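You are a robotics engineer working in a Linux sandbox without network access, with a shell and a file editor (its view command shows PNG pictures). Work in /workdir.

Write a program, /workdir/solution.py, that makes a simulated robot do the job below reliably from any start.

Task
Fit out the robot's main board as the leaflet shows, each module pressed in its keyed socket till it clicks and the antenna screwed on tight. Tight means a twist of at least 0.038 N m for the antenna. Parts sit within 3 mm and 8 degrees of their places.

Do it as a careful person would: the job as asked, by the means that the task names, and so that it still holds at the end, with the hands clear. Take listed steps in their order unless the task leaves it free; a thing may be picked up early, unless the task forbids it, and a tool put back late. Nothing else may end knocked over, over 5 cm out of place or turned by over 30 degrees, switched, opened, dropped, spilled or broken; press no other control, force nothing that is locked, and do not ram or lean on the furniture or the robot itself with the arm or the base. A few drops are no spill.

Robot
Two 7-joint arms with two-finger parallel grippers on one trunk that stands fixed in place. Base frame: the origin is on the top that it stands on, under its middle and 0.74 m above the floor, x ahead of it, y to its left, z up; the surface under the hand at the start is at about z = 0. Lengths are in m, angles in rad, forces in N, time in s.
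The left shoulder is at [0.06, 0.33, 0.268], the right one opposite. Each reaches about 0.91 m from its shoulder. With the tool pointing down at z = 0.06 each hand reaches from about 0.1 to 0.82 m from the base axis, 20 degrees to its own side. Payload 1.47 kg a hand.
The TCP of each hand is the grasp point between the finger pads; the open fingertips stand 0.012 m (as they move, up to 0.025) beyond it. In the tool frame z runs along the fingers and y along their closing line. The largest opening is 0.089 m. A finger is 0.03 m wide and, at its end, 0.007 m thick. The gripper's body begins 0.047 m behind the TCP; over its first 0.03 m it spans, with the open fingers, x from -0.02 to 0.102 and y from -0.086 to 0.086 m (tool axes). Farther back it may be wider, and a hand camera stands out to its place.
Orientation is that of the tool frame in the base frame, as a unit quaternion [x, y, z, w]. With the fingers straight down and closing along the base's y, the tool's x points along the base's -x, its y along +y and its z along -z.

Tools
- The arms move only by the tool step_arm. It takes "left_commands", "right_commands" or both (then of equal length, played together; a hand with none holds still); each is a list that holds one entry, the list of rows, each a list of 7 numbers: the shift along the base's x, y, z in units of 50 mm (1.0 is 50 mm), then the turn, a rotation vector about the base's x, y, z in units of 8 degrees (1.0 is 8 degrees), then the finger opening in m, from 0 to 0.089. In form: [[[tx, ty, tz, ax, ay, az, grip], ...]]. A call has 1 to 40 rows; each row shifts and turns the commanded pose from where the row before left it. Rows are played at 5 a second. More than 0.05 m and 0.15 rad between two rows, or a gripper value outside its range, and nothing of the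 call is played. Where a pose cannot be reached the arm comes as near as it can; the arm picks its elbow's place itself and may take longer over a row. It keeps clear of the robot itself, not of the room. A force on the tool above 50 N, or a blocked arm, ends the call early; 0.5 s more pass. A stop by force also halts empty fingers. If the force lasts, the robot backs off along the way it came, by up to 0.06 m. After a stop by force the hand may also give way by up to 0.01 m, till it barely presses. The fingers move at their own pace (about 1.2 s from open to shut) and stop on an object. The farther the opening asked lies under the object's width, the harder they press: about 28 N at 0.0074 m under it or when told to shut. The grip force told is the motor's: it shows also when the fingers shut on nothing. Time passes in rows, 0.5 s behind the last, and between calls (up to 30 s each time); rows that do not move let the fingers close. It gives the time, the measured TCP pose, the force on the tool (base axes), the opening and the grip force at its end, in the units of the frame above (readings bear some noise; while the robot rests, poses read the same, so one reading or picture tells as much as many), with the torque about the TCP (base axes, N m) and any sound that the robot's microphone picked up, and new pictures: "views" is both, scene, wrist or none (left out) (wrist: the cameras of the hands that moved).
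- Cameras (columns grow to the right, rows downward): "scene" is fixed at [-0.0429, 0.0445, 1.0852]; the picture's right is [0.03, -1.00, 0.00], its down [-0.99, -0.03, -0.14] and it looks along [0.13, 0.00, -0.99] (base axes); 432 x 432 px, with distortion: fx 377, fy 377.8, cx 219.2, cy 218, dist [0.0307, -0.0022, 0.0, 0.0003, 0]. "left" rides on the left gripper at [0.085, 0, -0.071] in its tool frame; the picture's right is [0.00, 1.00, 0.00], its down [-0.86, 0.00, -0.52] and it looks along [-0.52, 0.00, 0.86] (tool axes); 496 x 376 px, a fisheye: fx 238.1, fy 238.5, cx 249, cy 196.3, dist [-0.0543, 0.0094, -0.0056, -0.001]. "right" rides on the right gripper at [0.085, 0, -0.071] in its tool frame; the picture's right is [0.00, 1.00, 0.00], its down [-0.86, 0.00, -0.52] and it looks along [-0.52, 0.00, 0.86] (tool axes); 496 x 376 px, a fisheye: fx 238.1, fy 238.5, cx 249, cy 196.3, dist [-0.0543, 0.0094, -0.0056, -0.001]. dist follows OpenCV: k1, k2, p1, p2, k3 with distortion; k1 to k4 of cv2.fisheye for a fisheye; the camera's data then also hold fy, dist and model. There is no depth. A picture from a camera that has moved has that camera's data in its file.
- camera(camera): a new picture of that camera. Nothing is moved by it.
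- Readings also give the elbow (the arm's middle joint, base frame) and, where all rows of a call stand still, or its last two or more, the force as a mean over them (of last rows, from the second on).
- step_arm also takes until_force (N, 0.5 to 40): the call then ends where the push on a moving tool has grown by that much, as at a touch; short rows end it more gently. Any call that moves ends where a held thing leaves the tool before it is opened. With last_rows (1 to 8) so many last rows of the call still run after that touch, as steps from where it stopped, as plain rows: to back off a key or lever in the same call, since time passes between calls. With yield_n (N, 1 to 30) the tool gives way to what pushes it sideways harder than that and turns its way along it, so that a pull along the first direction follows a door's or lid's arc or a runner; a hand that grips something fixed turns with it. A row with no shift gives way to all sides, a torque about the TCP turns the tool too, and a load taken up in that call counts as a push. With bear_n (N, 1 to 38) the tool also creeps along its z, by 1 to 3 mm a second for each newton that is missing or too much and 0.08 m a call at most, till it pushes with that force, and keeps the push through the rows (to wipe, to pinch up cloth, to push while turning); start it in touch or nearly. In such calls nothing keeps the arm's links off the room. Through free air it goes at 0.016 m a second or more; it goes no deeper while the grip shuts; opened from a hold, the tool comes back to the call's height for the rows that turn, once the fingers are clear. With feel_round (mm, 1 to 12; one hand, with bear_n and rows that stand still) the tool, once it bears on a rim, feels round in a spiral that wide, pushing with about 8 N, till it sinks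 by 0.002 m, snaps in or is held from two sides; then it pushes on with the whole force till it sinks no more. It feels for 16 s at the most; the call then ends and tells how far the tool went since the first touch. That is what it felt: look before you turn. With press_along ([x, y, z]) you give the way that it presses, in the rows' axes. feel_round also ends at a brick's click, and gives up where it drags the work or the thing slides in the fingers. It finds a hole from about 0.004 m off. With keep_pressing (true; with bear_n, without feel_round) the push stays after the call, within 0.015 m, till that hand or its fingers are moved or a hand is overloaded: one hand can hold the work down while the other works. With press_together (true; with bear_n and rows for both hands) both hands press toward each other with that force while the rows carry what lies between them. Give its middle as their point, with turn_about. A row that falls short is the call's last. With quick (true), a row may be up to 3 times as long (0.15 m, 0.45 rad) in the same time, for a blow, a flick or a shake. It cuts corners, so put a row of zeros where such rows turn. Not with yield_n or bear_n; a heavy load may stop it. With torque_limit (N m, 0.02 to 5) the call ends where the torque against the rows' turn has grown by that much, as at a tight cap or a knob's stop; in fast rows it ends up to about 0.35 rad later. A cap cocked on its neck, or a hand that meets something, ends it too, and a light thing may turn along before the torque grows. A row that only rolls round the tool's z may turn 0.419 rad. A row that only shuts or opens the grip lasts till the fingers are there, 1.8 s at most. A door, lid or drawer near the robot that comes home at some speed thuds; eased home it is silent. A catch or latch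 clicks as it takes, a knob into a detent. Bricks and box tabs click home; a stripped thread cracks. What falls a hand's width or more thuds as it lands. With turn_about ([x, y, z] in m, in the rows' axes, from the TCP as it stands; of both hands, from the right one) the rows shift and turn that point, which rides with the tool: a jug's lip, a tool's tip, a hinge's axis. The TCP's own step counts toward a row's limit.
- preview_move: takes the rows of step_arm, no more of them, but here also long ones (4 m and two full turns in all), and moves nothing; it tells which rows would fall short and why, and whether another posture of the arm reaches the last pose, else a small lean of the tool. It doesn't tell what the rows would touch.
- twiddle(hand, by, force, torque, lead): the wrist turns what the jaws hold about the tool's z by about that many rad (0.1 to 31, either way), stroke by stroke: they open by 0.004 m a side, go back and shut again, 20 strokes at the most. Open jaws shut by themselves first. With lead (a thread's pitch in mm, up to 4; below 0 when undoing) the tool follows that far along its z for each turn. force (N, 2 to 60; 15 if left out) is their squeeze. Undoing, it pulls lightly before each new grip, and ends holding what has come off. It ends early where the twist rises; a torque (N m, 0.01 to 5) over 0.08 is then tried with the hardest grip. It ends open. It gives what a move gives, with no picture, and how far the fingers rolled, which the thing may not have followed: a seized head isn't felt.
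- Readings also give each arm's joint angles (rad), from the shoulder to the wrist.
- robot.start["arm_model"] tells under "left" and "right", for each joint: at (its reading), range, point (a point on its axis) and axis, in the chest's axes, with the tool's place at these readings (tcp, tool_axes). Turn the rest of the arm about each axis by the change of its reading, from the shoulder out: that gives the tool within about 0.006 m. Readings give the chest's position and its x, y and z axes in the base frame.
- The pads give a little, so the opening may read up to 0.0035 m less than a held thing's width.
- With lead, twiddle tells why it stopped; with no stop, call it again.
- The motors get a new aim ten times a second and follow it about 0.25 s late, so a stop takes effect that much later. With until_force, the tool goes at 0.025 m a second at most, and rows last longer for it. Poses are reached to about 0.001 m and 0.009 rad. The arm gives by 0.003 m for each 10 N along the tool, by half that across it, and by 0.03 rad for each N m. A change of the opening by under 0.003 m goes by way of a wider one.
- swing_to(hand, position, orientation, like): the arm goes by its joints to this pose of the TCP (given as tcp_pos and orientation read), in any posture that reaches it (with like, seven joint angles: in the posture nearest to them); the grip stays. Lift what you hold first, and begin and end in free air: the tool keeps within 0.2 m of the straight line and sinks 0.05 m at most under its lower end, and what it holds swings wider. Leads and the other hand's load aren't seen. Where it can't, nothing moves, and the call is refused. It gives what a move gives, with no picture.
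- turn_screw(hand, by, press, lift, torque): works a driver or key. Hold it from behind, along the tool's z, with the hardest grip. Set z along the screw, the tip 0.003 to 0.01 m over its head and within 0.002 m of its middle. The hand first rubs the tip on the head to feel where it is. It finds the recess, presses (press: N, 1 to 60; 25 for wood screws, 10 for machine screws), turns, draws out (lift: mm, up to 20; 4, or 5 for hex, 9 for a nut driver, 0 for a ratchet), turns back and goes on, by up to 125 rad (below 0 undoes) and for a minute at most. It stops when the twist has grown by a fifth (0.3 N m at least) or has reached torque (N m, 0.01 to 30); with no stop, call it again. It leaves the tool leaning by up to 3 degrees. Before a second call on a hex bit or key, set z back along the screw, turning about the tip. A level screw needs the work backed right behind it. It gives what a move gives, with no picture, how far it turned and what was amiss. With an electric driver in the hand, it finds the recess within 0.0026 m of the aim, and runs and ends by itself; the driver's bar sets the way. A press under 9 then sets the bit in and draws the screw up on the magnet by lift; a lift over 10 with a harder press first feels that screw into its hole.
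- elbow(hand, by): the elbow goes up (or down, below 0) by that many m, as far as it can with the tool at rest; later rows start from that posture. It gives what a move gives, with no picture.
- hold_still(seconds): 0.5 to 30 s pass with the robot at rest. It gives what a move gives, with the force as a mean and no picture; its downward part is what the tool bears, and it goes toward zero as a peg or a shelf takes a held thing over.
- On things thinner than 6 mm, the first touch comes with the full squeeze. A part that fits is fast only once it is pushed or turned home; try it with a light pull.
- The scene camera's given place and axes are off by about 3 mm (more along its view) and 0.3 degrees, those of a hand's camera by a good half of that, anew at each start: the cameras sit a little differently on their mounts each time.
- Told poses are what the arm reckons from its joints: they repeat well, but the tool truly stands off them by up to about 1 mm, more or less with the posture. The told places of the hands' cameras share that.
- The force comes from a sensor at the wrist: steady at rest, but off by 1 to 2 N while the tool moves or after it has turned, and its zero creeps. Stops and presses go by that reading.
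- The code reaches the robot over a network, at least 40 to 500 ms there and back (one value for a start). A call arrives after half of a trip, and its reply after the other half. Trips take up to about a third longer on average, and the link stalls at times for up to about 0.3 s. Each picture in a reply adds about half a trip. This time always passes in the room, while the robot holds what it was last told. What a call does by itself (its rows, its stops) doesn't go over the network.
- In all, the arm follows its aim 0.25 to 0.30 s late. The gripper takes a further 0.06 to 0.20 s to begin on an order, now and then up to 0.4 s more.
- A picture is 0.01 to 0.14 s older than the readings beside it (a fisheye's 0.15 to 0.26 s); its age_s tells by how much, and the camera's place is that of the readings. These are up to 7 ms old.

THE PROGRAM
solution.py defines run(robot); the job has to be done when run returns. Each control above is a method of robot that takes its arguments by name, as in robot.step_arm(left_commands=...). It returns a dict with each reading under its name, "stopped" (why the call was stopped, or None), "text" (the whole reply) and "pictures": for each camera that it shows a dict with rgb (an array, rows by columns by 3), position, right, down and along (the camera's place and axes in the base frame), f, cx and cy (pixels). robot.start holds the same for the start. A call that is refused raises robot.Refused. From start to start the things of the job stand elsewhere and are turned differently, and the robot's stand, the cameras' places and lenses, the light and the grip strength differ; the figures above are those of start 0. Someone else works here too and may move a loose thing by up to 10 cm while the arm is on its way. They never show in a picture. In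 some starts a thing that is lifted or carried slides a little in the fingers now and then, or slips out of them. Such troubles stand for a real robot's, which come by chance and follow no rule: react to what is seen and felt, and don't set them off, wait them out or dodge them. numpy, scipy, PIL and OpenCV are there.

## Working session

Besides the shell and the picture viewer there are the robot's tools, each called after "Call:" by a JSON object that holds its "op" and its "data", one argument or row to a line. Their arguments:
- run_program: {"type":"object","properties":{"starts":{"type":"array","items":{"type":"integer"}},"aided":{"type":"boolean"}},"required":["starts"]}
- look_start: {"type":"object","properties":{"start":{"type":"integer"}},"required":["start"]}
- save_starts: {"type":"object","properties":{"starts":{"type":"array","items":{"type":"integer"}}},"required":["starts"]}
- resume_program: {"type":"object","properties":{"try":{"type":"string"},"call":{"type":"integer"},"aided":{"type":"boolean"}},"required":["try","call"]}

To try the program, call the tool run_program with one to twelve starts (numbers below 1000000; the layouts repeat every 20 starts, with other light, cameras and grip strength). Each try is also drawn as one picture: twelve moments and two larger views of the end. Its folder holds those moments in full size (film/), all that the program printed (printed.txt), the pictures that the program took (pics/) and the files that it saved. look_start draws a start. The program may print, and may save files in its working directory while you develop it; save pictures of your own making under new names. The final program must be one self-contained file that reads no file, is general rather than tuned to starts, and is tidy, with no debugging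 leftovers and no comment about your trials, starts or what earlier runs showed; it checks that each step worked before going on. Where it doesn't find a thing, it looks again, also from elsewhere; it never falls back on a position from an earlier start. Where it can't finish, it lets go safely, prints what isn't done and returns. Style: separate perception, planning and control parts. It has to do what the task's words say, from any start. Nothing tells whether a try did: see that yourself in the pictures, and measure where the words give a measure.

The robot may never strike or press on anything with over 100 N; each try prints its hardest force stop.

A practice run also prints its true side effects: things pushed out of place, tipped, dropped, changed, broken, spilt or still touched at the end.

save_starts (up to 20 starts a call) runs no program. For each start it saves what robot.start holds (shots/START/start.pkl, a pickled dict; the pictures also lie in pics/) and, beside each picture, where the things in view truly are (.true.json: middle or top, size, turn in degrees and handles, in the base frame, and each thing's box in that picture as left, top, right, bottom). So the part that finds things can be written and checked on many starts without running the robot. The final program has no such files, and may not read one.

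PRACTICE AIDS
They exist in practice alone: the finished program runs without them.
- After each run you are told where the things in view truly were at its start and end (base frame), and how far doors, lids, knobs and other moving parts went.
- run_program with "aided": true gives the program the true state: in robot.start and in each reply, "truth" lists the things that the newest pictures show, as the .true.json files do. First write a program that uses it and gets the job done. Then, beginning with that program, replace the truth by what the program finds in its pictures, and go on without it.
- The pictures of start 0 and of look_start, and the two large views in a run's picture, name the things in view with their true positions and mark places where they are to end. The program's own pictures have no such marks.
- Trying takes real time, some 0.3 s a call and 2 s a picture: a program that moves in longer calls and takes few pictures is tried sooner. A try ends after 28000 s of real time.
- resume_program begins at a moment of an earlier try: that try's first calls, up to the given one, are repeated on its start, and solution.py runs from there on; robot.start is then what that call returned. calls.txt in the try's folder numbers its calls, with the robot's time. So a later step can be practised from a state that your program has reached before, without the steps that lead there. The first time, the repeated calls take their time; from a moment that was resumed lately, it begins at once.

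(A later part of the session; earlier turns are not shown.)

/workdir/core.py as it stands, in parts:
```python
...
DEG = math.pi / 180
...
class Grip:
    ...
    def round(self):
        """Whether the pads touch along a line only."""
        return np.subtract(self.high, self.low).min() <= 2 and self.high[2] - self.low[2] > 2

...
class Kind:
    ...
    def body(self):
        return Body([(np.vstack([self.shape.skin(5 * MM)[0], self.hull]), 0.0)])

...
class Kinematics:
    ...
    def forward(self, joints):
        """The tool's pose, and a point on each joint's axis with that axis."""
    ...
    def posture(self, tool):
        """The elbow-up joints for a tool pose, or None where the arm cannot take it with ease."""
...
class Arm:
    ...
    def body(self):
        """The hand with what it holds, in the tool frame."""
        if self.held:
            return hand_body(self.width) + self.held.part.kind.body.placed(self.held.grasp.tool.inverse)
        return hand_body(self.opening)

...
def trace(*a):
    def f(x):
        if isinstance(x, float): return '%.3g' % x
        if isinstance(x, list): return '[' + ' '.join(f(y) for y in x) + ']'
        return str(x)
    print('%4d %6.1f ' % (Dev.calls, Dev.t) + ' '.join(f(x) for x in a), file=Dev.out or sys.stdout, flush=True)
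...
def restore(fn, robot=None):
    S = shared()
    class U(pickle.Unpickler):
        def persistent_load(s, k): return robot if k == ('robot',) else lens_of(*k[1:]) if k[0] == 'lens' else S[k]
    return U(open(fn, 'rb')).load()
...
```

Call:
{"op": "run_program", "data": {
  "starts": [2,10,13,16,3,8,14,17],
  "aided": true
}}

```text
start 2: the program ran to its end; ended at 1138 s after 478 calls; force stops 1, the hardest at 50 N; side effects: pressed on wally- with the arm or base; picture: runs/036_start2/film.png
truly, at the start (base frame, m): gyro module middle [0.016, 0.108, 0.008], turned 66.0 degrees; processor board middle [0.324, -0.277, 0.015], turned 178.0 degrees; fuse middle [0.109, 0.19, 0.004], turned -97.0 degrees; fuse middle [0.168, 0.112, 0.014], turned 154.0 degrees; relay middle [0.173, -0.406, 0.014], turned -113.0 degrees; capacitor middle [0.026, -0.248, 0.023], turned -25.0 degrees; capacitor middle [0.354, -0.128, 0.023], turned -73.0 degrees; driver card middle [0.228, 0.12, 0.011], turned 84.0 degrees; driver card middle [0.352, 0.355, 0.021], turned 170.0 degrees; driver card middle [0.084, 0.005, 0.021], turned 37.0 degrees; driver card middle [0.081, 0.166, 0.021], turned -136.0 degrees; radio module middle [0.218, -0.413, 0.013], turned -167.0 degrees; antenna middle [0.202, -0.299, 0.038], turned -90.0 degrees; leaflet middle [0.495, 0.014, 0.133], turned -91.0 degrees
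truly, at the end (base frame, m): processor board middle [0.234, 0.0, 0.04], turned -90.0 degrees; fuse middle [0.48, 0.439, 0.014], turned 180.0 degrees; fuse middle [0.171, 0.0, 0.04], turned -90.0 degrees; relay middle [0.172, -0.036, 0.041], turned -90.0 degrees; capacitor middle [0.026, -0.248, 0.023], turned -25.0 degrees; capacitor middle [0.354, -0.128, 0.023], turned -73.0 degrees; driver card middle [0.228, 0.12, 0.011], turned 84.0 degrees; driver card middle [0.352, 0.355, 0.021], turned 170.0 degrees; driver card middle [0.084, 0.005, 0.021], turned 37.0 degrees; driver card middle [0.381, 0.485, 0.021], turned 0.0 degrees; radio module middle [0.218, -0.413, 0.013], turned -167.0 degrees; antenna middle [0.202, -0.299, 0.038], turned -90.0 degrees
Setback: the driver card has slid in the fingers.
The gyro module is in its place.
Setback: the processor board has slipped out of the fingers.
The processor board is in its place.
The relay is in its place.
The fuse is in its place.
Setback: the left arm was stopped on its way (stopped in row 13 (left hand): the arm was blocked (hand on something outside); the commanded pose is now the measured one).
Setback: the left arm was stopped on its way (stopped in row 2 (left hand): the arm was blocked (hand on something outside); the commanded pose is now the measured one).
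Setback: the left arm was stopped on its way (stopped in row 3 (left hand): the arm was blocked (hand on something outside); the commanded pose is now the measured one).
Setback: the left arm was stopped on its way (stopped in row 3 (left hand): the arm was blocked (hand on something outside); the commanded pose is now the measured one).
Setback: the left arm was stopped on its way (stopped in row 2 (left hand): the force on the tool passed its limit at 50 N (the readings are from after the stop); the commanded pose is now the measured one).
Setback: the left arm was stopped on its way (stopped in row 2 (left hand): the arm was blocked (hand on something outside); the commanded pose is now the measured one).
Setback: the left arm was stopped on its way (stopped in row 2 (left hand): the arm was blocked (hand on something outside); the commanded pose is now the measured one).
Setback: the left arm was stopped on its way (stopped in row 2 (left hand): the arm was blocked (hand on something outside); the commanded pose is now the measured one).
Setback: the left arm was stopped on its way (stopped in row 2 (left hand): the arm was blocked (hand on something outside); the commanded pose is now the measured one).
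Setback: the left arm was stopped on its way (stopped in row 2 (left hand): the arm was blocked (hand on something outside); the commanded pose is now the measured one).
Giving up: too many tries at the same step.
Not done: 1 x fuse, 2 x capacitor, 4 x driver card, 1 x radio module, 1 x antenna, tightening the antenna.
sim 1138 real 1750 cpu 205 calls 478

start 10: the program ran to its end; ended at 1304 s after 463 calls; force stops 0; side effects: none; picture: runs/036_start10/film.png
truly, at the start (base frame, m): gyro module middle [0.359, -0.192, 0.012], turned 150.0 degrees; processor board middle [0.206, -0.171, 0.014], turned -1.0 degrees; fuse middle [0.401, 0.229, 0.004], turned -100.0 degrees; fuse middle [0.253, 0.339, 0.004], turned 16.0 degrees; relay middle [0.287, -0.166, 0.014], turned 134.0 degrees; capacitor middle [0.438, -0.381, 0.023], turned 25.0 degrees; capacitor middle [0.397, -0.284, 0.023], turned 176.0 degrees; driver card middle [0.186, 0.173, 0.023], turned -68.0 degrees; driver card middle [0.195, 0.084, 0.021], turned -172.0 degrees; driver card middle [0.084, -0.027, 0.021], turned 157.0 degrees; driver card middle [0.099, 0.074, 0.021], turned 46.0 degrees; radio module middle [0.234, -0.397, 0.013], turned -150.0 degrees; antenna middle [0.252, -0.349, 0.038], turned -90.0 degrees; leaflet middle [0.574, -0.085, 0.133], turned -97.0 degrees
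truly, at the end (base frame, m): processor board middle [0.284, -0.05, 0.04], turned -90.0 degrees; fuse middle [0.22, -0.05, 0.041], turned 91.0 degrees; fuse middle [0.22, -0.013, 0.041], turned -89.0 degrees; relay middle [0.222, -0.086, 0.041], turned -91.0 degrees; capacitor middle [0.344, -0.074, 0.05], turned -89.0 degrees; capacitor middle [0.344, -0.026, 0.05], turned -88.0 degrees; driver card middle [0.255, 0.013, 0.048], turned -90.0 degrees; driver card middle [0.306, 0.013, 0.048], turned -90.0 degrees; driver card middle [0.305, -0.114, 0.047], turned -90.0 degrees; driver card middle [0.255, -0.114, 0.048], turned -90.0 degrees; radio module middle [0.292, -0.05, 0.06], turned -92.0 degrees; antenna middle [0.292, -0.05, 0.095], turned -115.0 degrees
The gyro module is in its place.
The processor board is in its place.
The relay is in its place.
Setback: the fuse is not as it was seen before.
The fuse is in its place.
The fuse is in its place.
The capacitor is in its place.
The capacitor is in its place.
The driver card is in its place.
The driver card is in its place.
Setback: the driver card does not go into its socket.
The driver card is in its place.
The driver card is in its place.
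The radio module is in its place.
The antenna is in its place.
The main board is fitted out.
sim 1304 real 1847 cpu 99 calls 463

start 13: the program ran to its end; ended at 582 s after 257 calls; force stops 0; side effects: none; picture: runs/036_start13/film.png
truly, at the start (base frame, m): gyro module middle [0.404, 0.054, 0.008], turned -106.0 degrees; processor board middle [0.476, -0.358, 0.013], turned 2.0 degrees; fuse middle [0.074, 0.11, 0.014], turned -1.0 degrees; fuse middle [0.408, 0.221, 0.014], turned 26.0 degrees; relay middle [0.097, -0.422, 0.014], turned 65.0 degrees; capacitor middle [0.28, -0.459, 0.023], turned -31.0 degrees; capacitor middle [0.153, -0.361, 0.012], turned 81.0 degrees; driver card middle [0.148, 0.136, 0.021], turned -43.0 degrees; driver card middle [0.42, 0.001, 0.021], turned 3.0 degrees; driver card middle [0.403, -0.076, 0.021], turned 44.0 degrees; driver card middle [0.313, 0.025, 0.008], turned 90.0 degrees; radio module middle [0.408, -0.305, 0.013], turned 163.0 degrees; antenna middle [0.252, -0.399, 0.038], turned -90.0 degrees; leaflet middle [0.574, -0.069, 0.133], turned -100.0 degrees
truly, at the end (base frame, m): gyro module middle [0.284, -0.1, 0.034], turned -90.0 degrees; processor board middle [0.284, -0.1, 0.04], turned -90.0 degrees; fuse middle [0.074, 0.11, 0.014], turned -1.0 degrees; fuse middle [0.408, 0.221, 0.014], turned 26.0 degrees; relay middle [0.48, -0.581, 0.014], turned 0.0 degrees; capacitor middle [0.28, -0.459, 0.023], turned -31.0 degrees; capacitor middle [0.153, -0.361, 0.012], turned 81.0 degrees; driver card middle [0.148, 0.136, 0.021], turned -43.0 degrees; driver card middle [0.42, 0.001, 0.021], turned 3.0 degrees; driver card middle [0.403, -0.076, 0.021], turned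 44.0 degrees; driver card middle [0.313, 0.025, 0.008], turned 90.0 degrees; radio module middle [0.408, -0.305, 0.013], turned 163.0 degrees; antenna middle [0.252, -0.399, 0.038], turned -90.0 degrees
The gyro module is in its place.
Setback: the processor board has slipped out of the fingers.
Setback: the processor board has slipped out of the fingers.
The processor board is in its place.
Setback: the relay has slid in the fingers.
Setback: the relay has slipped out of the fingers.
Giving up: too many tries at the same step.
Not done: 1 x relay, 2 x fuse, 2 x capacitor, 4 x driver card, 1 x radio module, 1 x antenna, tightening the antenna.
sim 582 real 909 cpu 97 calls 257

start 16: the program ran to its end; ended at 1094 s after 402 calls; force stops 0; side effects: none; picture: runs/036_start16/film.png
truly, at the start (base frame, m): gyro module middle [0.324, 0.164, 0.008], turned 120.0 degrees; processor board middle [0.043, -0.583, 0.013], turned -39.0 degrees; fuse middle [-0.04, -0.124, 0.014], turned -30.0 degrees; fuse middle [0.326, -0.137, 0.014], turned -11.0 degrees; relay middle [0.127, -0.49, 0.011], turned -31.0 degrees; capacitor middle [0.138, -0.392, 0.014], turned 58.0 degrees; capacitor middle [0.34, -0.628, 0.023], turned -164.0 degrees; driver card middle [0.154, -0.124, 0.008], turned 90.0 degrees; driver card middle [0.357, -0.08, 0.021], turned 134.0 degrees; driver card middle [0.456, -0.036, 0.021], turned -109.0 degrees; driver card middle [0.21, -0.372, 0.008], turned 90.0 degrees; radio module middle [0.311, -0.63, 0.011], turned 0.0 degrees; antenna middle [0.202, -0.549, 0.038], turned -90.0 degrees; leaflet middle [0.505, -0.296, 0.133], turned -92.0 degrees
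truly, at the end (base frame, m): processor board middle [0.234, -0.25, 0.04], turned -90.0 degrees; fuse middle [0.17, -0.25, 0.04], turned -90.0 degrees; relay middle [0.172, -0.286, 0.041], turned -91.0 degrees; capacitor middle [0.294, -0.274, 0.05], turned -88.0 degrees; capacitor middle [0.294, -0.226, 0.05], turned -89.0 degrees; driver card middle [0.154, -0.124, 0.008], turned 90.0 degrees; driver card middle [0.255, -0.186, 0.047], turned -90.0 degrees; driver card middle [0.205, -0.187, 0.048], turned -90.0 degrees; driver card middle [0.256, -0.314, 0.048], turned -90.0 degrees; radio module middle [0.311, -0.63, 0.011], turned 0.0 degrees; antenna middle [0.202, -0.549, 0.038], turned -90.0 degrees
The gyro module is in its place.
The processor board is in its place.
The relay is in its place.
The fuse is in its place.
The fuse is in its place.
The capacitor is in its place.
The capacitor is in its place.
The driver card is in its place.
The driver card is in its place.
The driver card is in its place.
Setback: there is no way to take hold of the driver card.
Setback: there is no way to take hold of the driver card.
Setback: there is no way to take hold of the driver card.
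Setback: there is no way to take hold of the driver card.
Setback: there is no way to take hold of the driver card.
Setback: there is no way to take hold of the driver card.
Setback: there is no way to take hold of the driver card.
Setback: there is no way to take hold of the driver card.
Giving up: too many tries at the same step.
Not done: 1 x driver card, 1 x radio module, 1 x antenna, tightening the antenna.
sim 1094 real 1609 cpu 123 calls 402

start 3: the program ran to its end; ended at 991 s after 349 calls; force stops 0; side effects: none; picture: runs/036_start3/film.png
truly, at the start (base frame, m): gyro module middle [0.209, -0.117, 0.008], turned 124.0 degrees; processor board middle [0.214, -0.438, 0.013], turned 106.0 degrees; fuse middle [0.366, 0.06, 0.007], turned 179.0 degrees; fuse middle [0.47, 0.118, 0.014], turned 94.0 degrees; relay middle [0.21, -0.248, 0.014], turned 33.0 degrees; capacitor middle [0.319, 0.069, 0.023], turned 135.0 degrees; capacitor middle [0.476, -0.245, 0.023], turned 142.0 degrees; driver card middle [0.079, 0.149, 0.021], turned -86.0 degrees; driver card middle [0.441, 0.301, 0.021], turned 111.0 degrees; driver card middle [0.45, 0.237, 0.021], turned 146.0 degrees; driver card middle [0.161, 0.042, 0.021], turned -147.0 degrees; radio module middle [0.161, -0.037, 0.013], turned -175.0 degrees; antenna middle [0.302, -0.349, 0.038], turned -90.0 degrees; leaflet middle [0.627, 0.016, 0.133], turned -86.0 degrees
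truly, at the end (base frame, m): processor board middle [0.334, -0.05, 0.04], turned -90.0 degrees; fuse middle [0.27, -0.014, 0.04], turned -92.0 degrees; fuse middle [0.27, -0.05, 0.04], turned 90.0 degrees; relay middle [0.272, -0.086, 0.041], turned -90.0 degrees; capacitor middle [0.394, -0.026, 0.05], turned -88.0 degrees; capacitor middle [0.394, -0.074, 0.05], turned -90.0 degrees; driver card middle [0.355, -0.114, 0.048], turned -90.0 degrees; driver card middle [0.305, -0.114, 0.047], turned -90.0 degrees; driver card middle [0.306, 0.014, 0.048], turned -90.0 degrees; driver card middle [0.355, 0.014, 0.047], turned -90.0 degrees; radio module middle [0.342, -0.05, 0.06], turned -93.0 degrees; antenna middle [0.342, -0.05, 0.094], turned 101.0 degrees
The gyro module is in its place.
The processor board is in its place.
The relay is in its place.
The fuse is in its place.
The fuse is in its place.
The capacitor is in its place.
The capacitor is in its place.
The driver card is in its place.
Setback: the driver card has slid in the fingers.
The driver card is in its place.
The driver card is in its place.
The driver card is in its place.
The radio module is in its place.
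The antenna is in its place.
The main board is fitted out.
sim 991 real 1549 cpu 95 calls 349

start 8: the program ran to its end; ended at 1144 s after 358 calls; force stops 0; side effects: none; picture: runs/036_start8/film.png
truly, at the start (base frame, m): gyro module middle [0.175, 0.147, 0.008], turned 36.0 degrees; processor board middle [0.447, -0.2, 0.013], turned 92.0 degrees; fuse middle [0.308, 0.381, 0.018], turned 4.0 degrees; fuse middle [0.182, 0.062, 0.014], turned -166.0 degrees; relay middle [0.156, -0.245, 0.014], turned 30.0 degrees; capacitor middle [0.17, -0.051, 0.023], turned -65.0 degrees; capacitor middle [0.576, -0.203, 0.023], turned -65.0 degrees; driver card middle [0.241, 0.313, 0.023], turned -98.0 degrees; driver card middle [0.427, 0.19, 0.021], turned 178.0 degrees; driver card middle [0.435, 0.317, 0.006], turned 46.0 degrees; driver card middle [0.427, 0.367, 0.008], turned 0.0 degrees; radio module middle [0.106, -0.158, 0.013], turned 77.0 degrees; antenna middle [0.302, -0.249, 0.038], turned -90.0 degrees; leaflet middle [0.6, 0.114, 0.133], turned -79.0 degrees
truly, at the end (base frame, m): processor board middle [0.334, 0.05, 0.04], turned -90.0 degrees; fuse middle [0.27, 0.086, 0.04], turned 90.0 degrees; fuse middle [0.27, 0.05, 0.04], turned -90.0 degrees; relay middle [0.272, 0.014, 0.041], turned -89.0 degrees; capacitor middle [0.394, 0.026, 0.05], turned -89.0 degrees; capacitor middle [0.394, 0.074, 0.05], turned -89.0 degrees; driver card middle [0.306, 0.114, 0.048], turned -89.0 degrees; driver card middle [0.355, 0.114, 0.047], turned -90.0 degrees; driver card middle [0.355, -0.014, 0.047], turned -90.0 degrees; driver card middle [0.305, -0.014, 0.047], turned -90.0 degrees; radio module middle [0.342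, 0.05, 0.06], turned -92.0 degrees; antenna middle [0.341, 0.05, 0.095], turned -40.0 degrees
The gyro module is in its place.
Setback: something nearby has moved.
The processor board is in its place.
The relay is in its place.
The fuse is in its place.
The fuse is in its place.
The capacitor is in its place.
The capacitor is in its place.
The driver card is in its place.
The driver card is in its place.
The driver card is in its place.
The driver card is in its place.
The radio module is in its place.
The antenna is in its place.
The main board is fitted out.
sim 1144 real 1651 cpu 91 calls 358

start 14: the program ran to its end; ended at 609 s after 266 calls; force stops 0; side effects: none; picture: runs/036_start14/film.png
truly, at the start (base frame, m): gyro module middle [0.195, 0.366, 0.008], turned -176.0 degrees; processor board middle [0.132, -0.223, 0.013], turned -95.0 degrees; fuse middle [0.234, 0.477, 0.005], turned 51.0 degrees; fuse middle [0.205, 0.255, 0.014], turned 3.0 degrees; relay middle [0.314, 0.022, 0.013], turned -172.0 degrees; capacitor middle [0.217, -0.005, 0.012], turned 76.0 degrees; capacitor middle [0.211, -0.154, 0.012], turned 83.0 degrees; driver card middle [0.437, 0.43, 0.006], turned 128.0 degrees; driver card middle [0.267, 0.268, 0.021], turned 105.0 degrees; driver card middle [0.462, 0.274, 0.021], turned 175.0 degrees; driver card middle [0.195, 0.496, 0.021], turned -39.0 degrees; radio module middle [0.452, 0.054, 0.013], turned 113.0 degrees; antenna middle [0.302, -0.149, 0.038], turned -90.0 degrees; leaflet middle [0.628, 0.099, 0.133], turned -104.0 degrees
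truly, at the end (base frame, m): processor board middle [0.334, 0.15, 0.04], turned -90.0 degrees; fuse middle [0.27, 0.15, 0.04], turned 90.0 degrees; fuse middle [0.206, 0.24, 0.004], turned 3.0 degrees; relay middle [0.272, 0.114, 0.041], turned -92.0 degrees; capacitor middle [0.217, -0.005, 0.012], turned 76.0 degrees; capacitor middle [0.211, -0.154, 0.012], turned 83.0 degrees; driver card middle [0.437, 0.43, 0.006], turned 128.0 degrees; driver card middle [0.3, 0.58, 0.021], turned 30.0 degrees; driver card middle [0.462, 0.274, 0.021], turned 175.0 degrees; driver card middle [0.195, 0.496, 0.021], turned -39.0 degrees; radio module middle [0.452, 0.054, 0.013], turned 113.0 degrees; antenna middle [0.302, -0.149, 0.038], turned -90.0 degrees
Setback: the left arm was stopped on its way (out of reach).
The gyro module is in its place.
The processor board is in its place.
The relay is in its place.
Setback: the fuse has slipped out of the fingers.
The fuse is in its place.
Setback: there is no way to take hold of the fuse.
Setback: there is no way to take hold of the fuse.
Setback: there is no way to take hold of the fuse.
Setback: there is no way to take hold of the fuse.
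Setback: there is no way to take hold of the fuse.
Setback: there is no way to take hold of the fuse.
Setback: there is no way to take hold of the fuse.
Giving up: too many tries at the same step.
Not done: 1 x fuse, 2 x capacitor, 4 x driver card, 1 x radio module, 1 x antenna, tightening the antenna.
sim 609 real 951 cpu 82 calls 266

start 17: the program ran to its end; ended at 2001 s after 833 calls; force stops 0; side effects: mod gyro on the floor; picture: runs/036_start17/film.png
truly, at the start (base frame, m): gyro module middle [0.446, 0.187, 0.008], turned -127.0 degrees; processor board middle [0.088, -0.144, 0.013], turned -95.0 degrees; fuse middle [0.457, 0.293, 0.014], turned -19.0 degrees; fuse middle [0.197, 0.386, 0.014], turned -4.0 degrees; relay middle [0.463, -0.19, 0.014], turned -54.0 degrees; capacitor middle [0.44, 0.005, 0.023], turned 9.0 degrees; capacitor middle [0.455, 0.053, 0.023], turned -114.0 degrees; driver card middle [0.521, 0.383, 0.021], turned 24.0 degrees; driver card middle [0.287, 0.514, 0.006], turned -129.0 degrees; driver card middle [0.179, 0.217, 0.021], turned 133.0 degrees; driver card middle [0.466, 0.54, 0.021], turned 26.0 degrees; radio module middle [0.219, 0.012, 0.013], turned 48.0 degrees; antenna middle [0.302, -0.149, 0.038], turned -90.0 degrees; leaflet middle [0.609, 0.092, 0.133], turned -92.0 degrees
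truly, at the end (base frame, m): processor board middle [0.088, -0.144, 0.013], turned -95.0 degrees; fuse middle [0.457, 0.293, 0.014], turned -19.0 degrees; fuse middle [0.197, 0.386, 0.014], turned -4.0 degrees; relay middle [0.463, -0.19, 0.014], turned -54.0 degrees; capacitor middle [0.44, 0.005, 0.023], turned 9.0 degrees; capacitor middle [0.455, 0.099, 0.012], turned 92.0 degrees; driver card middle [0.521, 0.383, 0.021], turned 24.0 degrees; driver card middle [0.287, 0.514, 0.006], turned -129.0 degrees; driver card middle [0.179, 0.217, 0.021], turned 133.0 degrees; driver card middle [0.466, 0.54, 0.021], turned 26.0 degrees; radio module middle [0.219, 0.012, 0.013], turned 48.0 degrees; antenna middle [0.302, -0.149, 0.038], turned -90.0 degrees
Setback: the gyro module has slipped out of the fingers.
DEV CAP
sim 2001 real 2525 cpu 596 calls 834
```

```bash
cd /workdir; cat > tr.sh <<'E'
#!/bin/bash
# tr.sh RUN from to [a]
awk -v a=$2 -v b=$3 '$1>=a && $1<=b && $1~/^[0-9]+$/' runs/$1/trace.txt | sed 's/head pan, tilt: \[[^]]*\] *//; s/\[\]//' | { if [ -z "$4" ]; then grep -v '   \. \| go \|bare'; else grep -v 'bare'; fi; } | cut -c1-${W:-175}
E
chmod +x tr.sh; grep -n "SETBACK" runs/036_start2/trace.txt | head -4 | cut -c1-100; grep "SETBACK" runs/036_start17/trace.txt | cut -c1-100;  ./tr.sh 036_start17 40 75 a | tail -32
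```

```text
582: 177  470.6 SETBACK the driver card has slid in the fingers
651: 218  564.4 SETBACK the processor board has slipped out of the fingers
1208: 458 1117.4 SETBACK the left arm was stopped on its way (stopped in row 13 (left hand): the arm
1212: 460 1119.7 SETBACK the left arm was stopped on its way (stopped in row 2 (left hand): the arm 
  71  149.0 SETBACK the gyro module has slipped out of the fingers
  54  111.1    . step_arm l 14  [328.8 102.3 125.6] w 0.0887 PIC 
  54  111.1 go left [0.3283 0.1018 0.1265] legs [12] twist 0.16
  54  111.1    spot [0.46 0.3 ] 4.79 [('fus', 5555, 4.6)]
  54  111.1 ROUND gyro module real 195 cpu 29
  54  111.1 PICK gyro module right moves 3 axis 2 tilt 0 opening 0.025 tcp [0.4555 0.1795 0.028 ]
  56  124.3    . step_arm l 19  [236.7 710.8 329.8] w 0.0887  
  56  124.3 go left [0.2374 0.7107 0.33  ] legs [18] twist 1.14
  57  126.5    . swing_to l   [236.6 711.2 329.8] w 0.0887  
  59  134.0    . step_arm r 25  [455.7 179.7  48.8] w 0.0252 PIC 
  59  134.0 go right [0.4555 0.1795 0.049 ] legs [22] twist 2.66
  59  134.0 sight gyro module False (mm 0.4 0.8 0.1 deg -0.0 -0.0 -0.4) at 0.446 0.187 0.008 tilt 90 TRUE-EST(0.0 -0.2 -0.0 tilt 90 yaw -2.6)
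  60  137.2    . step_arm r 10 {'until_force': 7} [457.9 179.4  29.6] w 0.0252 PIC 
  60  137.2 sight gyro module False (mm -1.0 0.3 -1.0 deg -0.0 -0.0 -0.2) at 0.445 0.187 0.007 tilt 90 TRUE-EST(1.1 -0.5 1.0 tilt 90 yaw -2.5)
  61  139.2    . step_arm r 2  [457.9 179.5  29.7] w 0.0157  
  62  140.8    . step_arm r 4  [457.9 179.1  50.4] w 0.0157 PIC 
  62  140.8 held firm 5929 slid 5920 area 1375 (mm 0.4 -0.2 0.5 deg 0.0 -0.0 -0.0) (mm -0.1 -0.1 1.5 deg -0.0 0.0 -0.0)
  62  140.8 sight_held gyro module q 4.0 at 0.445 0.188 0.027 tilt 90 TRUE-EST(1.1 -0.1 1.8 tilt 90 yaw -44.5)
  62  140.8 ROUND gyro module real 236 cpu 37
  62  140.8 DROP gyro module seat None tilt 0 part tilt 90 [ 0.4    -0.2719  0.008 ]
  64  143.4    . step_arm r 3  [457.7 179.4 121. ] w 0.0157  
  65  143.4   REFUSED swing_to it found no way there; nothing moved
  66  143.4   REFUSED swing_to it found no way there; nothing moved
  68  145.5    . step_arm r 4  [457.9 179.2 220.4] w 0.0157  
  69  145.5   REFUSED swing_to it found no way there; nothing moved
  70  145.5   REFUSED swing_to it found no way there; nothing moved
  71  149.0    . swing_to r   [ 367.  -602.6  396.5] w 0  [heard: thud stopped (right hand): the held thing left the tool]
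  71  149.0 SETBACK the gyro module has slipped out of the fingers
  71  149.0 ROUND gyro module real 250 cpu 38
  73  152.5    . step_arm r 9  [ 367.8 -606.8  142.5] w 0.0101 PIC 
  73  152.5 go right [ 0.3591 -0.6137  0.1415] legs [6] twist 0.36
  75  155.4    . step_arm r 9  [ 318.9 -754.8   89.6] w 0.0101 PIC 
  75  155.4 go right [ 0.319  -0.7537  0.0886] legs [7] twist 0.24
```

View /workdir/runs/036_start2/film.png

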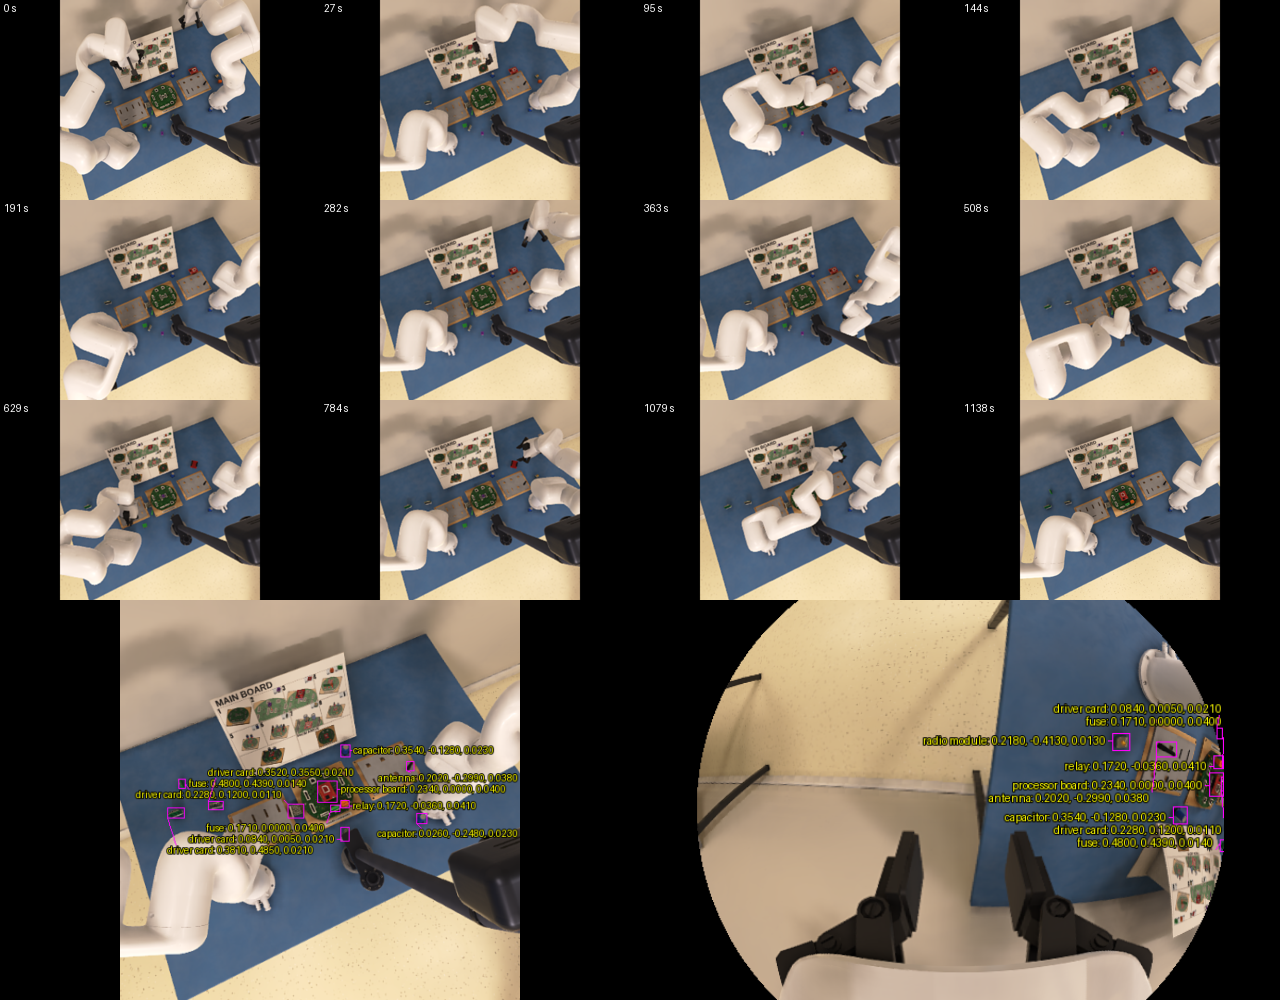

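```bash
cd /workdir; ./tr.sh 036_start2 448 462 a | cut -c1-200; grep -n "def find_table" -A32 src/34_finding.py; grep -n "^MAP" src/*.py; python3 - <<'E'
from core import *
import glob
for d in sorted(glob.glob('runs/03[036]_start*')):
    c=sorted(glob.glob(d+'/ck*'))
    job,_,T=restore(c[min(len(c)-1,5)]); W=job.world
    if W.table:
        C=W.table.corners; print(d[5:],'bench',W.bench.p[:2].round(3),'leaflet',W.leaflet.p[:2].round(3),'%.0f'%(W.leaflet.yaw/DEG),'x %.2f..%.2f y %.2f..%.2f'%(C[:,0].min(),C[:,0].max(),C[:,1].min(),C[:,1].max()), 'far', np.round([C[(C[:,0]>0.55)&(C[:,1]*s>0)][:,0].max() for s in (1,-1)],3))
E
```

```text
 449 1098.0    . step_arm l 23  [482.  414.4  65.3] w 0.0291 PIC 
 449 1098.0 go left [0.48   0.4148 0.065 ] legs [21] twist 0.66
 449 1098.0 held firm 4055 slid 4066 area 2467 (mm -0.3 0.0 0.1 deg -0.0 -0.0 0.0) (mm -0.3 0.1 0.4 deg -0.0 -0.0 0.0)
 449 1098.0 sight_held fuse q 1.6 at 0.482 0.440 0.047 tilt 180 TRUE-EST(0.4 -0.8 0.0 tilt 180 yaw -151.4)
 450 1102.1    . step_arm l 20 {'until_force': 2.5} [480.2 414.4  32.1] w 0.0291  [stopped in row 16 (left hand): force]
 450 1102.1 put down at height -0.4 F [0.0, -0.2, 0.7] T [0.02, -0.02, -0.01]
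 451 1103.7    . step_arm l 2  [480.2 414.4  32.1] w 0.0431  
 452 1105.4    . step_arm l 5  [480.1 414.1  64.1] w 0.0431 PIC 
 452 1105.4 after release at 0.480 0.440 0.014 tilt 180 TRUE-EST(-0.0 -1.0 -0.1 tilt 180 yaw -180.0)
 452 1105.4 ROUND fuse real 1718 cpu 202
 454 1109.1    . step_arm l 13  [480.6 484.4  55.6] w 0.0431 PIC 
 454 1109.1 go left [0.48   0.4843 0.0559] legs [2 5 2] twist 0.52
 456 1112.7    . step_arm l 12  [479.6 519.5  51.8] w 0.0431 PIC 
 456 1112.7 go left [0.4786 0.5192 0.0524] legs [10] twist 0.28
 456 1112.7 examine fuse q 3.9 lead 2775 [False False] at 0.479 0.438 0.014 tilt 180 TRUE-EST(0.5 1.0 -0.5 tilt 180 yaw 48.4)
 456 1112.7 ROUND fuse real 1724 cpu 202
 456 1112.7 PICK fuse left moves 2 axis 1 tilt 45 opening 0.022 tcp [0.5008 0.4382 0.0328]
 458 1117.4    . step_arm l 17  [497.3 451.1 112. ] w 0.0221 PIC [the left wrist leant on something, up to 68 N stops so far: 1 stopped in row 13 (left hand): the arm was bloc
 458 1117.4 SETBACK the left arm was stopped on its way (stopped in row 13 (left hand): the arm was blocked (hand on something outside); the commanded pose is now the measured
 458 1117.4 ROUND fuse real 1728 cpu 203
 458 1117.4 PICK fuse left moves 2 axis 1 tilt 45 opening 0.022 tcp [0.5008 0.4382 0.0328]
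 460 1119.7    . step_arm l 4  [483.6 451.4 112.3] w 0.0221 PIC [the left wrist leant on something, up to 66 N hardest press of base, trunk or arm so far: 62 N stops so far: 2
 460 1119.7 SETBACK the left arm was stopped on its way (stopped in row 2 (left hand): the arm was blocked (hand on something outside); the commanded pose is now the measured 
 460 1119.7 ROUND fuse real 1730 cpu 203
 460 1119.7 PICK fuse left moves 2 axis 1 tilt 45 opening 0.022 tcp [0.5008 0.4382 0.0328]
 462 1122.2    . step_arm l 4  [477.9 445.9  91.5] w 0.0221 PIC [the left wrist leant on something, up to 34 N hardest press of base, trunk or arm so far: 62 N stops so far: 3
 462 1122.2 SETBACK the left arm was stopped on its way (stopped in row 3 (left hand): the arm was blocked (hand on something outside); the commanded pose is now the measured 
 462 1122.2 ROUND fuse real 1733 cpu 203
 462 1122.2 PICK fuse left moves 2 axis 1 tilt 45 opening 0.022 tcp [0.5008 0.4382 0.0328]
46:def find_table(world, views):
47-    """The table top: the outline round all the mat that has been seen, a little inside its edge."""
48-    sightings = [Sighting(view, [(world.robot_shape, Pose())] + view.hand) for view in views]
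49-    mat = blurred(votes(sightings, [colour_odds()[sighting.cells, MAT] > 0.5 for sighting in sightings], 0), 0.008)
50-    patches, _ = ndimage.label(ndimage.binary_erosion(mat > 0.7, iterations=2))
51-    points = MAP[patches == 1 + np.argmax(np.bincount(patches.ravel(), minlength=2)[1:])]
52-    points = np.vstack([points, world.table.corners] if world.table else [points])[:, :2] / MM
53-    outline = cv2.approxPolyDP(points[ConvexHull(points).vertices].astype(np.float32), 8, True)[:, 0]
54-    return Shape([Prism(outline[ConvexHull(outline).vertices], -10, 0, MAT)])
55-
56-
57-def find_bench(world, views):
58-    """The bench's pose, or None where the views do not show it well."""
59-    sightings = [Sighting(view, world.things() + view.hand) for view in views]
60-    green = votes(sightings, [colour_odds()[sighting.cells, BOARD] for sighting in sightings], 0.026)
61-    seeds = [Pose.flat(*place[:2], yaw * DEG) for place, _ in peaks(blurred(np.maximum(green, 0), 0.04), 0.1, 3)
62-             for yaw in range(0, 180, 15)]
63-    pose = search(PLATES, 20 * MM, sightings, seeds, (0.012, 0.012, 0), (0, 0, 5 * DEG), keep=1, rounds=5)[0]
64-    poses = [refine(BENCH, guess, sightings, Belief(guess, **LEVEL)) for guess in (pose, pose @ Pose.flat(0, 0, math.pi))]
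65-    fit = max((Fit(pose, *evidence(BENCH, pose, sightings)) for pose in poses), key=lambda fit: fit.gain)
66-    trace('bench', fit.quality, fit.area) #DEV
67-    return fit.pose if fit.area > 20000 and fit.quality > 1 else None
68-
69-
70-def find_leaflet(world, views):
71-    """The leaflet's pose, or None. It stands on the mat, somewhere ahead, and faces the robot."""
72-    sightings = [Sighting(view, world.things([LEAFLET]) + view.hand) for view in views]
73-    poses = [Pose.flat(x, y, math.atan2(y, x) + (yaw - 90) * DEG) for x in np.arange(0.2, 0.8, 0.08)
74-             for y in np.arange(-0.5, 0.51, 0.1) for yaw in (-30, 0, 30)]
75-    for spacing, shift, turn, keep in ((35 * MM, 0.03, 10 * DEG, 3), (12 * MM, 0.02, 2 * DEG, 1)):
76-        poses = search(LEAFLET_ON_MAT, spacing, sightings, poses, (shift, shift, 0), (0, 0, turn), keep)
77-    pose = refine(LEAFLET, poses[0], sightings, Belief(poses[0], **LEVEL), spans=(12, 9, 6, 4, 3))
78-    fit = Fit(pose, *evidence(LEAFLET_ON_MAT, pose, sightings))
src/34_finding.py:5:MAP_STEP = 4 * MM
src/34_finding.py:6:MAP = np.stack(np.meshgrid(np.arange(-0.16, 0.8, MAP_STEP), np.arange(-0.8, 0.8, MAP_STEP), 0, indexing='ij'), -1)[:, :, 0]
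030_start0 bench [ 0.28  -0.001] leaflet [0.45  0.117] -87 x -0.09..0.72 y -0.62..0.64 far [0.708 0.72 ]
030_start1 bench [ 0.329 -0.051] leaflet [0.519 0.028] -85 x -0.04..0.77 y -0.67..0.58 far [0.764 0.768]
030_start12 bench [ 0.33  -0.052] leaflet [0.503 0.048] -86 x -0.04..0.77 y -0.67..0.58 far [0.76  0.768]
030_start2 bench [ 0.228 -0.001] leaflet [0.398 0.013] -91 x -0.15..0.67 y -0.63..0.63 far [0.668 0.664]
030_start4 bench [ 0.329 -0.252] leaflet [ 0.528 -0.246] -86 x -0.04..0.77 y -0.79..0.38 far [0.768 0.768]
030_start5 bench [ 0.279 -0.051] leaflet [0.474 0.007] -85 x -0.08..0.72 y -0.66..0.59 far [0.704 0.72 ]
033_start1 bench [ 0.329 -0.051] leaflet [0.522 0.029] -85 x -0.04..0.77 y -0.67..0.58 far [0.764 0.768]
033_start10 bench [ 0.28 -0.05] leaflet [ 0.481 -0.074] -97 x -0.08..0.72 y -0.68..0.59 far [0.72  0.704]
033_start11 bench [ 0.331 -0.049] leaflet [ 0.533 -0.026] -97 x -0.04..0.77 y -0.67..0.57 far [0.764 0.768]
033_start13 bench [ 0.278 -0.101] leaflet [ 0.479 -0.053] -100 x -0.08..0.72 y -0.71..0.53 far [0.716 0.712]
033_start16 bench [ 0.228 -0.25 ] leaflet [ 0.408 -0.292] -92 x -0.14..0.67 y -0.79..0.38 far [0.668 0.66 ]
033_start2 bench [ 0.228 -0.   ] leaflet [0.4   0.015] -91 x -0.13..0.66 y -0.62..0.64 far [0.664 0.66 ]
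033_start4 bench [ 0.329 -0.251] leaflet [ 0.532 -0.275] -85 x -0.04..0.77 y -0.79..0.38 far [0.764 0.768]
033_start7 bench [ 0.332 -0.05 ] leaflet [0.516 0.02 ] -90 x -0.04..0.78 y -0.67..0.58 far [0.768 0.776]
036_start10 bench [ 0.279 -0.05 ] leaflet [ 0.481 -0.074] -97 x -0.08..0.72 y -0.68..0.59 far [0.72  0.688]
036_start13 bench [ 0.278 -0.101] leaflet [ 0.479 -0.053] -100 x -0.09..0.72 y -0.72..0.53 far [0.716 0.712]
036_start14 bench [0.329 0.15 ] leaflet [0.532 0.12 ] -104 x -0.04..0.77 y -0.47..0.79 far [0.768 0.756]
036_start16 bench [ 0.228 -0.251] leaflet [ 0.408 -0.292] -92 x -0.15..0.66 y -0.79..0.38 far [0.66 0.66]
036_start17 bench [0.329 0.15 ] leaflet [0.512 0.096] -92 x -0.04..0.77 y -0.47..0.79 far [0.768 0.764]Traceback (most recent call last):
  File "<stdin>", line 7, in <module>
    return umr_maximum(a, axis, None, out, keepdims, initial, where)
ValueError: zero-size array to reduction operation maximum which has no identity
```

```bash
cd /workdir; python3 - <<'E'
from core import *
job,_,T=restore('runs/036_start2/ck_0458.pkl'); a=job.rig.arms[0]
tool,pts,ax=a.kinematics.forward(a.joints); print(pts[3:],a.tool.p, 'hand max x',max((a.tool(p)[:,0].max()+r) for p,r in a.body.groups))
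for c in ('0054','0062','0071'):
    job,_,T=restore('runs/036_start17/ck_%s.pkl'%c); a=job.rig.arms[1]; print(a.joints,a.kinematics.posture(a.tool),a.reply['right_elbow'])
print(a.kinematics.range.T)
E
./tr.sh 036_start13 130 260 | grep -v "ROUND\|held firm\| sight " | cut -c1-150
```

```text
[[0.2712 0.3996 0.4659]
 [0.5993 0.4417 0.3481]
 [0.5993 0.4417 0.3481]
 [0.5942 0.4491 0.2252]] [0.4965 0.451  0.1124] hand max x 0.7246191047146433
[-1.147 -0.195  0.012  1.955  0.002  1.384 -1.998] [-1.1354 -0.1986  0.      1.9586  0.0001  1.3834 -1.9996] [0.0581, -0.3249, 0.566]
[-1.77  -0.935  2.456  1.363  0.618  1.061 -1.951] [ 0.91    0.8019  0.      1.3929 -0.0029  0.9479 -1.6256] [0.1439, -0.082, 0.409]
[-1.183 -0.208  0.396  1.756  0.079  1.592 -1.703] [-0.7281 -0.1961  0.      1.7648  0.0017  1.5873 -1.6343] [0.0729, -0.31, 0.5651]
[[-3.0543 -2.0246 -3.0543 -0.0524 -3.0543 -1.6581 -3.0543]
 [ 3.0543  2.0595  3.0543  3.1591  3.0543  3.1067  3.0543]]
 134  301.5 sight_held processor board q 3.0 at 0.478 -0.480 0.061 tilt 85 TRUE-EST(0.6 -0.6 0.7 tilt 88 yaw 0.6)
 134  301.5 DROP processor board seat None tilt 55 part tilt 0 [ 0.48 -0.48 -0.  ]
 136  305.2 sight_held processor board q 5.1 at 0.480 -0.480 0.043 tilt 0 TRUE-EST(-0.2 -1.8 0.1 tilt 3 yaw -0.0)
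 137  308.7 put down at height 0.5 F [-0.1, -0.2, 0.9] T [0.01, 0.01, 0.0]
 139  311.8 after release at 0.480 -0.480 0.013 tilt 0 TRUE-EST(-1.0 -2.0 -0.0 tilt 0 yaw 0.0)
 143  318.3 examine processor board q 5.3 lead 23915 [False False] at 0.479 -0.480 0.013 tilt 0 TRUE-EST(-0.5 -1.5 0.1 tilt 0 yaw 0.3)
 143  318.3 PICK processor board right moves 1 axis 0 tilt 0 opening 0.06 tcp [ 0.4795 -0.4805  0.033 ]
 148  333.0 sight_held processor board q 5.0 at 0.481 -0.481 0.037 tilt 0 TRUE-EST(-0.7 -0.5 -0.1 tilt 0 yaw 0.2)
 148  333.0 DROP processor board seat 0 tilt 0 part tilt 0 [ 0.2819 -0.1012  0.028 ]
 150  337.4 sight_held processor board q 4.5 at 0.281 -0.101 0.064 tilt 1 TRUE-EST(-1.1 -0.0 0.0 tilt 1 yaw 0.5)
 150  337.4 bench (mm 2.5 1.4 -0.7 deg 0.0 -0.0 0.0)
 152  344.3 pressed [-0.07    0.3613 -0.5994] True F [-2.65, -2.33, 9.2] T [-0.01, -0.05, 0.01]
 154  347.2 sits processor board q 4.7 area 6593 (mm 0.5 0.0 -0.2 deg 0.1 -0.2 0.1) at 0.285 -0.099 0.040 tilt 0 TRUE-EST(-0.8 -0.6 -0.2 tilt 0 yaw 0.
 158  357.9 examine relay q 5.1 lead 492 [False False] at 0.097 -0.421 0.015 tilt 0 TRUE-EST(0.1 -0.9 -0.6 tilt 0 yaw -0.1)
 161  361.1 PICK relay right moves 2 axis 1 tilt 40 opening 0.032 tcp [ 0.0866 -0.4433  0.035 ]
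 166  372.7 sight_held relay q 3.7 at 0.093 -0.434 0.029 tilt 0 TRUE-EST(-0.6 -0.4 -0.3 tilt 0 yaw 0.7)
 166  372.7 DROP relay seat None tilt 40 part tilt 0 [ 0.32 -0.58 -0.  ]
 171  379.8 sight_held relay q 2.6 at 0.321 -0.580 0.041 tilt 0 TRUE-EST(-1.0 -1.1 -0.7 tilt 3 yaw 0.4)
 171  379.8 SETBACK the relay has slid in the fingers
 171  379.8 DROP relay seat None tilt 40 part tilt 0 [ 0.32 -0.58 -0.  ]
 173  381.5 sight_held relay q 2.8 at 0.320 -0.581 0.042 tilt 0 TRUE-EST(-0.9 -1.5 -0.8 tilt 3 yaw -0.1)
 174  384.6 put down at height 0.8 F [0.0, -0.1, 0.6] T [0.01, 0.0, 0.0]
 176  387.7 after release at 0.320 -0.580 0.014 tilt 0 TRUE-EST(-1.0 -2.0 -0.1 tilt 0 yaw 0.0)
 180  394.1 examine relay q 5.4 lead 892 [False False] at 0.320 -0.581 0.013 tilt 0 TRUE-EST(-1.3 -1.3 0.7 tilt 0 yaw -0.1)
 185  402.2 examine capacitor q 4.7 lead 309 [False False] at 0.280 -0.458 0.024 tilt 0 TRUE-EST(0.3 -0.8 -0.7 tilt 0 yaw -1.0)
 187  405.9 examine capacitor q 4.5 lead 3293 [False False False] at 0.280 -0.458 0.024 tilt 0 TRUE-EST(0.3 -0.9 -0.6 tilt 0 yaw -1.6)
 191  413.0 examine antenna q 3.9 lead 12276 [False False] at 0.253 -0.398 0.038 tilt 1 TRUE-EST(-0.5 -0.7 0.0 tilt 0 yaw 4.2)
 191  413.0 PICK relay right moves 1 axis 0 tilt 0 opening 0.036 tcp [ 0.3134 -0.5847  0.0358]
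 196  427.4 sight_held relay q 5.0 at 0.320 -0.581 0.039 tilt 0 TRUE-EST(-0.4 -1.0 1.4 tilt 0 yaw -0.2)
 196  427.4 DROP relay seat 0 tilt 0 part tilt 0 [ 0.2197 -0.137   0.028 ]
 198  430.3 SETBACK the relay has slipped out of the fingers
 204  437.9    spot [ 0.352 -0.588] 4.54 
 204  437.9    spot [ 0.352 -0.588] 4.54 
 210  448.6    spot [ 0.348 -0.584] 4.51 [('rel', 23809, 5.0)]
 214  455.2 examine relay q 5.4 lead 1177 [False False] at 0.356 -0.587 0.011 tilt 90 TRUE-EST(-0.7 -0.5 0.1 tilt 90 yaw -41.3)
 214  455.2 PICK relay right moves 4 axis 1 tilt 30 opening 0.032 tcp [ 0.3691 -0.5936  0.0324]
 219  493.8 sight_held relay q 3.0 at 0.356 -0.587 0.037 tilt 90 TRUE-EST(-0.8 -0.8 -0.3 tilt 90 yaw 84.6)
 219  493.8 DROP relay seat None tilt 60 part tilt 180 [ 0.48   -0.58    0.0281]
 221  506.7 sight_held relay q 4.1 at 0.480 -0.580 0.047 tilt 180 TRUE-EST(-0.7 -0.9 -0.3 tilt 180 yaw -132.6)
 222  510.6 put down at height 0.8 F [-0.4, 0.0, 0.6] T [-0.01, -0.02, -0.07]
 224  513.7 after release at 0.480 -0.580 0.014 tilt 180 TRUE-EST(-1.0 -1.0 -0.1 tilt 180 yaw -120.0)
 228  519.9 examine relay q 4.7 lead 1522 [False False] at 0.479 -0.580 0.013 tilt 180 TRUE-EST(-0.3 -1.5 0.6 tilt 180 yaw 6.9)
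 228  519.9 PICK relay right moves 3 axis 1 tilt 45 opening 0.032 tcp [ 0.4899 -0.5613  0.0324]
 233  532.3 sight_held relay q 0.7 at 0.480 -0.580 0.046 tilt 180 TRUE-EST(-0.5 -1.1 0.1 tilt 180 yaw -65.1)
 233  532.3 DROP relay seat None tilt 45 part tilt 90 [ 0.466 -0.58   0.011]
 235  539.6 sight_held relay q 4.9 at 0.481 -0.580 0.037 tilt 90 TRUE-EST(-0.8 -0.7 0.1 tilt 90 yaw 23.3)
 236  543.1 put down at height 0.1 F [0.2, 0.0, 0.5] T [0.0, 0.05, 0.0]
 238  546.2 after release at 0.480 -0.580 0.011 tilt 90 TRUE-EST(-1.0 -1.0 -0.0 tilt 90 yaw -71.0)
 242  552.0 examine relay q 5.1 lead 392 [False False] at 0.480 -0.580 0.011 tilt 90 TRUE-EST(-0.7 -1.0 0.0 tilt 90 yaw -70.8)
 242  552.0 PICK relay right moves 2 axis 1 tilt 45 opening 0.032 tcp [ 0.5014 -0.5801  0.0317]
 250  566.8 sight_held relay q 1.7 at 0.480 -0.579 0.038 tilt 90 TRUE-EST(-0.6 -0.6 -0.1 tilt 90 yaw -81.4)
 250  566.8 DROP relay seat None tilt 45 part tilt 0 [ 0.48 -0.58 -0.  ]
 252  571.9 sight_held relay q 5.0 at 0.480 -0.581 0.042 tilt 0 TRUE-EST(-0.2 -0.6 0.1 tilt 0 yaw -0.1)
 253  575.5 put down at height -0.3 F [0.6, 0.2, 1.2] T [0.02, 0.03, 0.02]
 255  578.6 after release at 0.480 -0.580 0.014 tilt 0 TRUE-EST(-0.0 -1.0 -0.1 tilt 0 yaw 0.0)
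```

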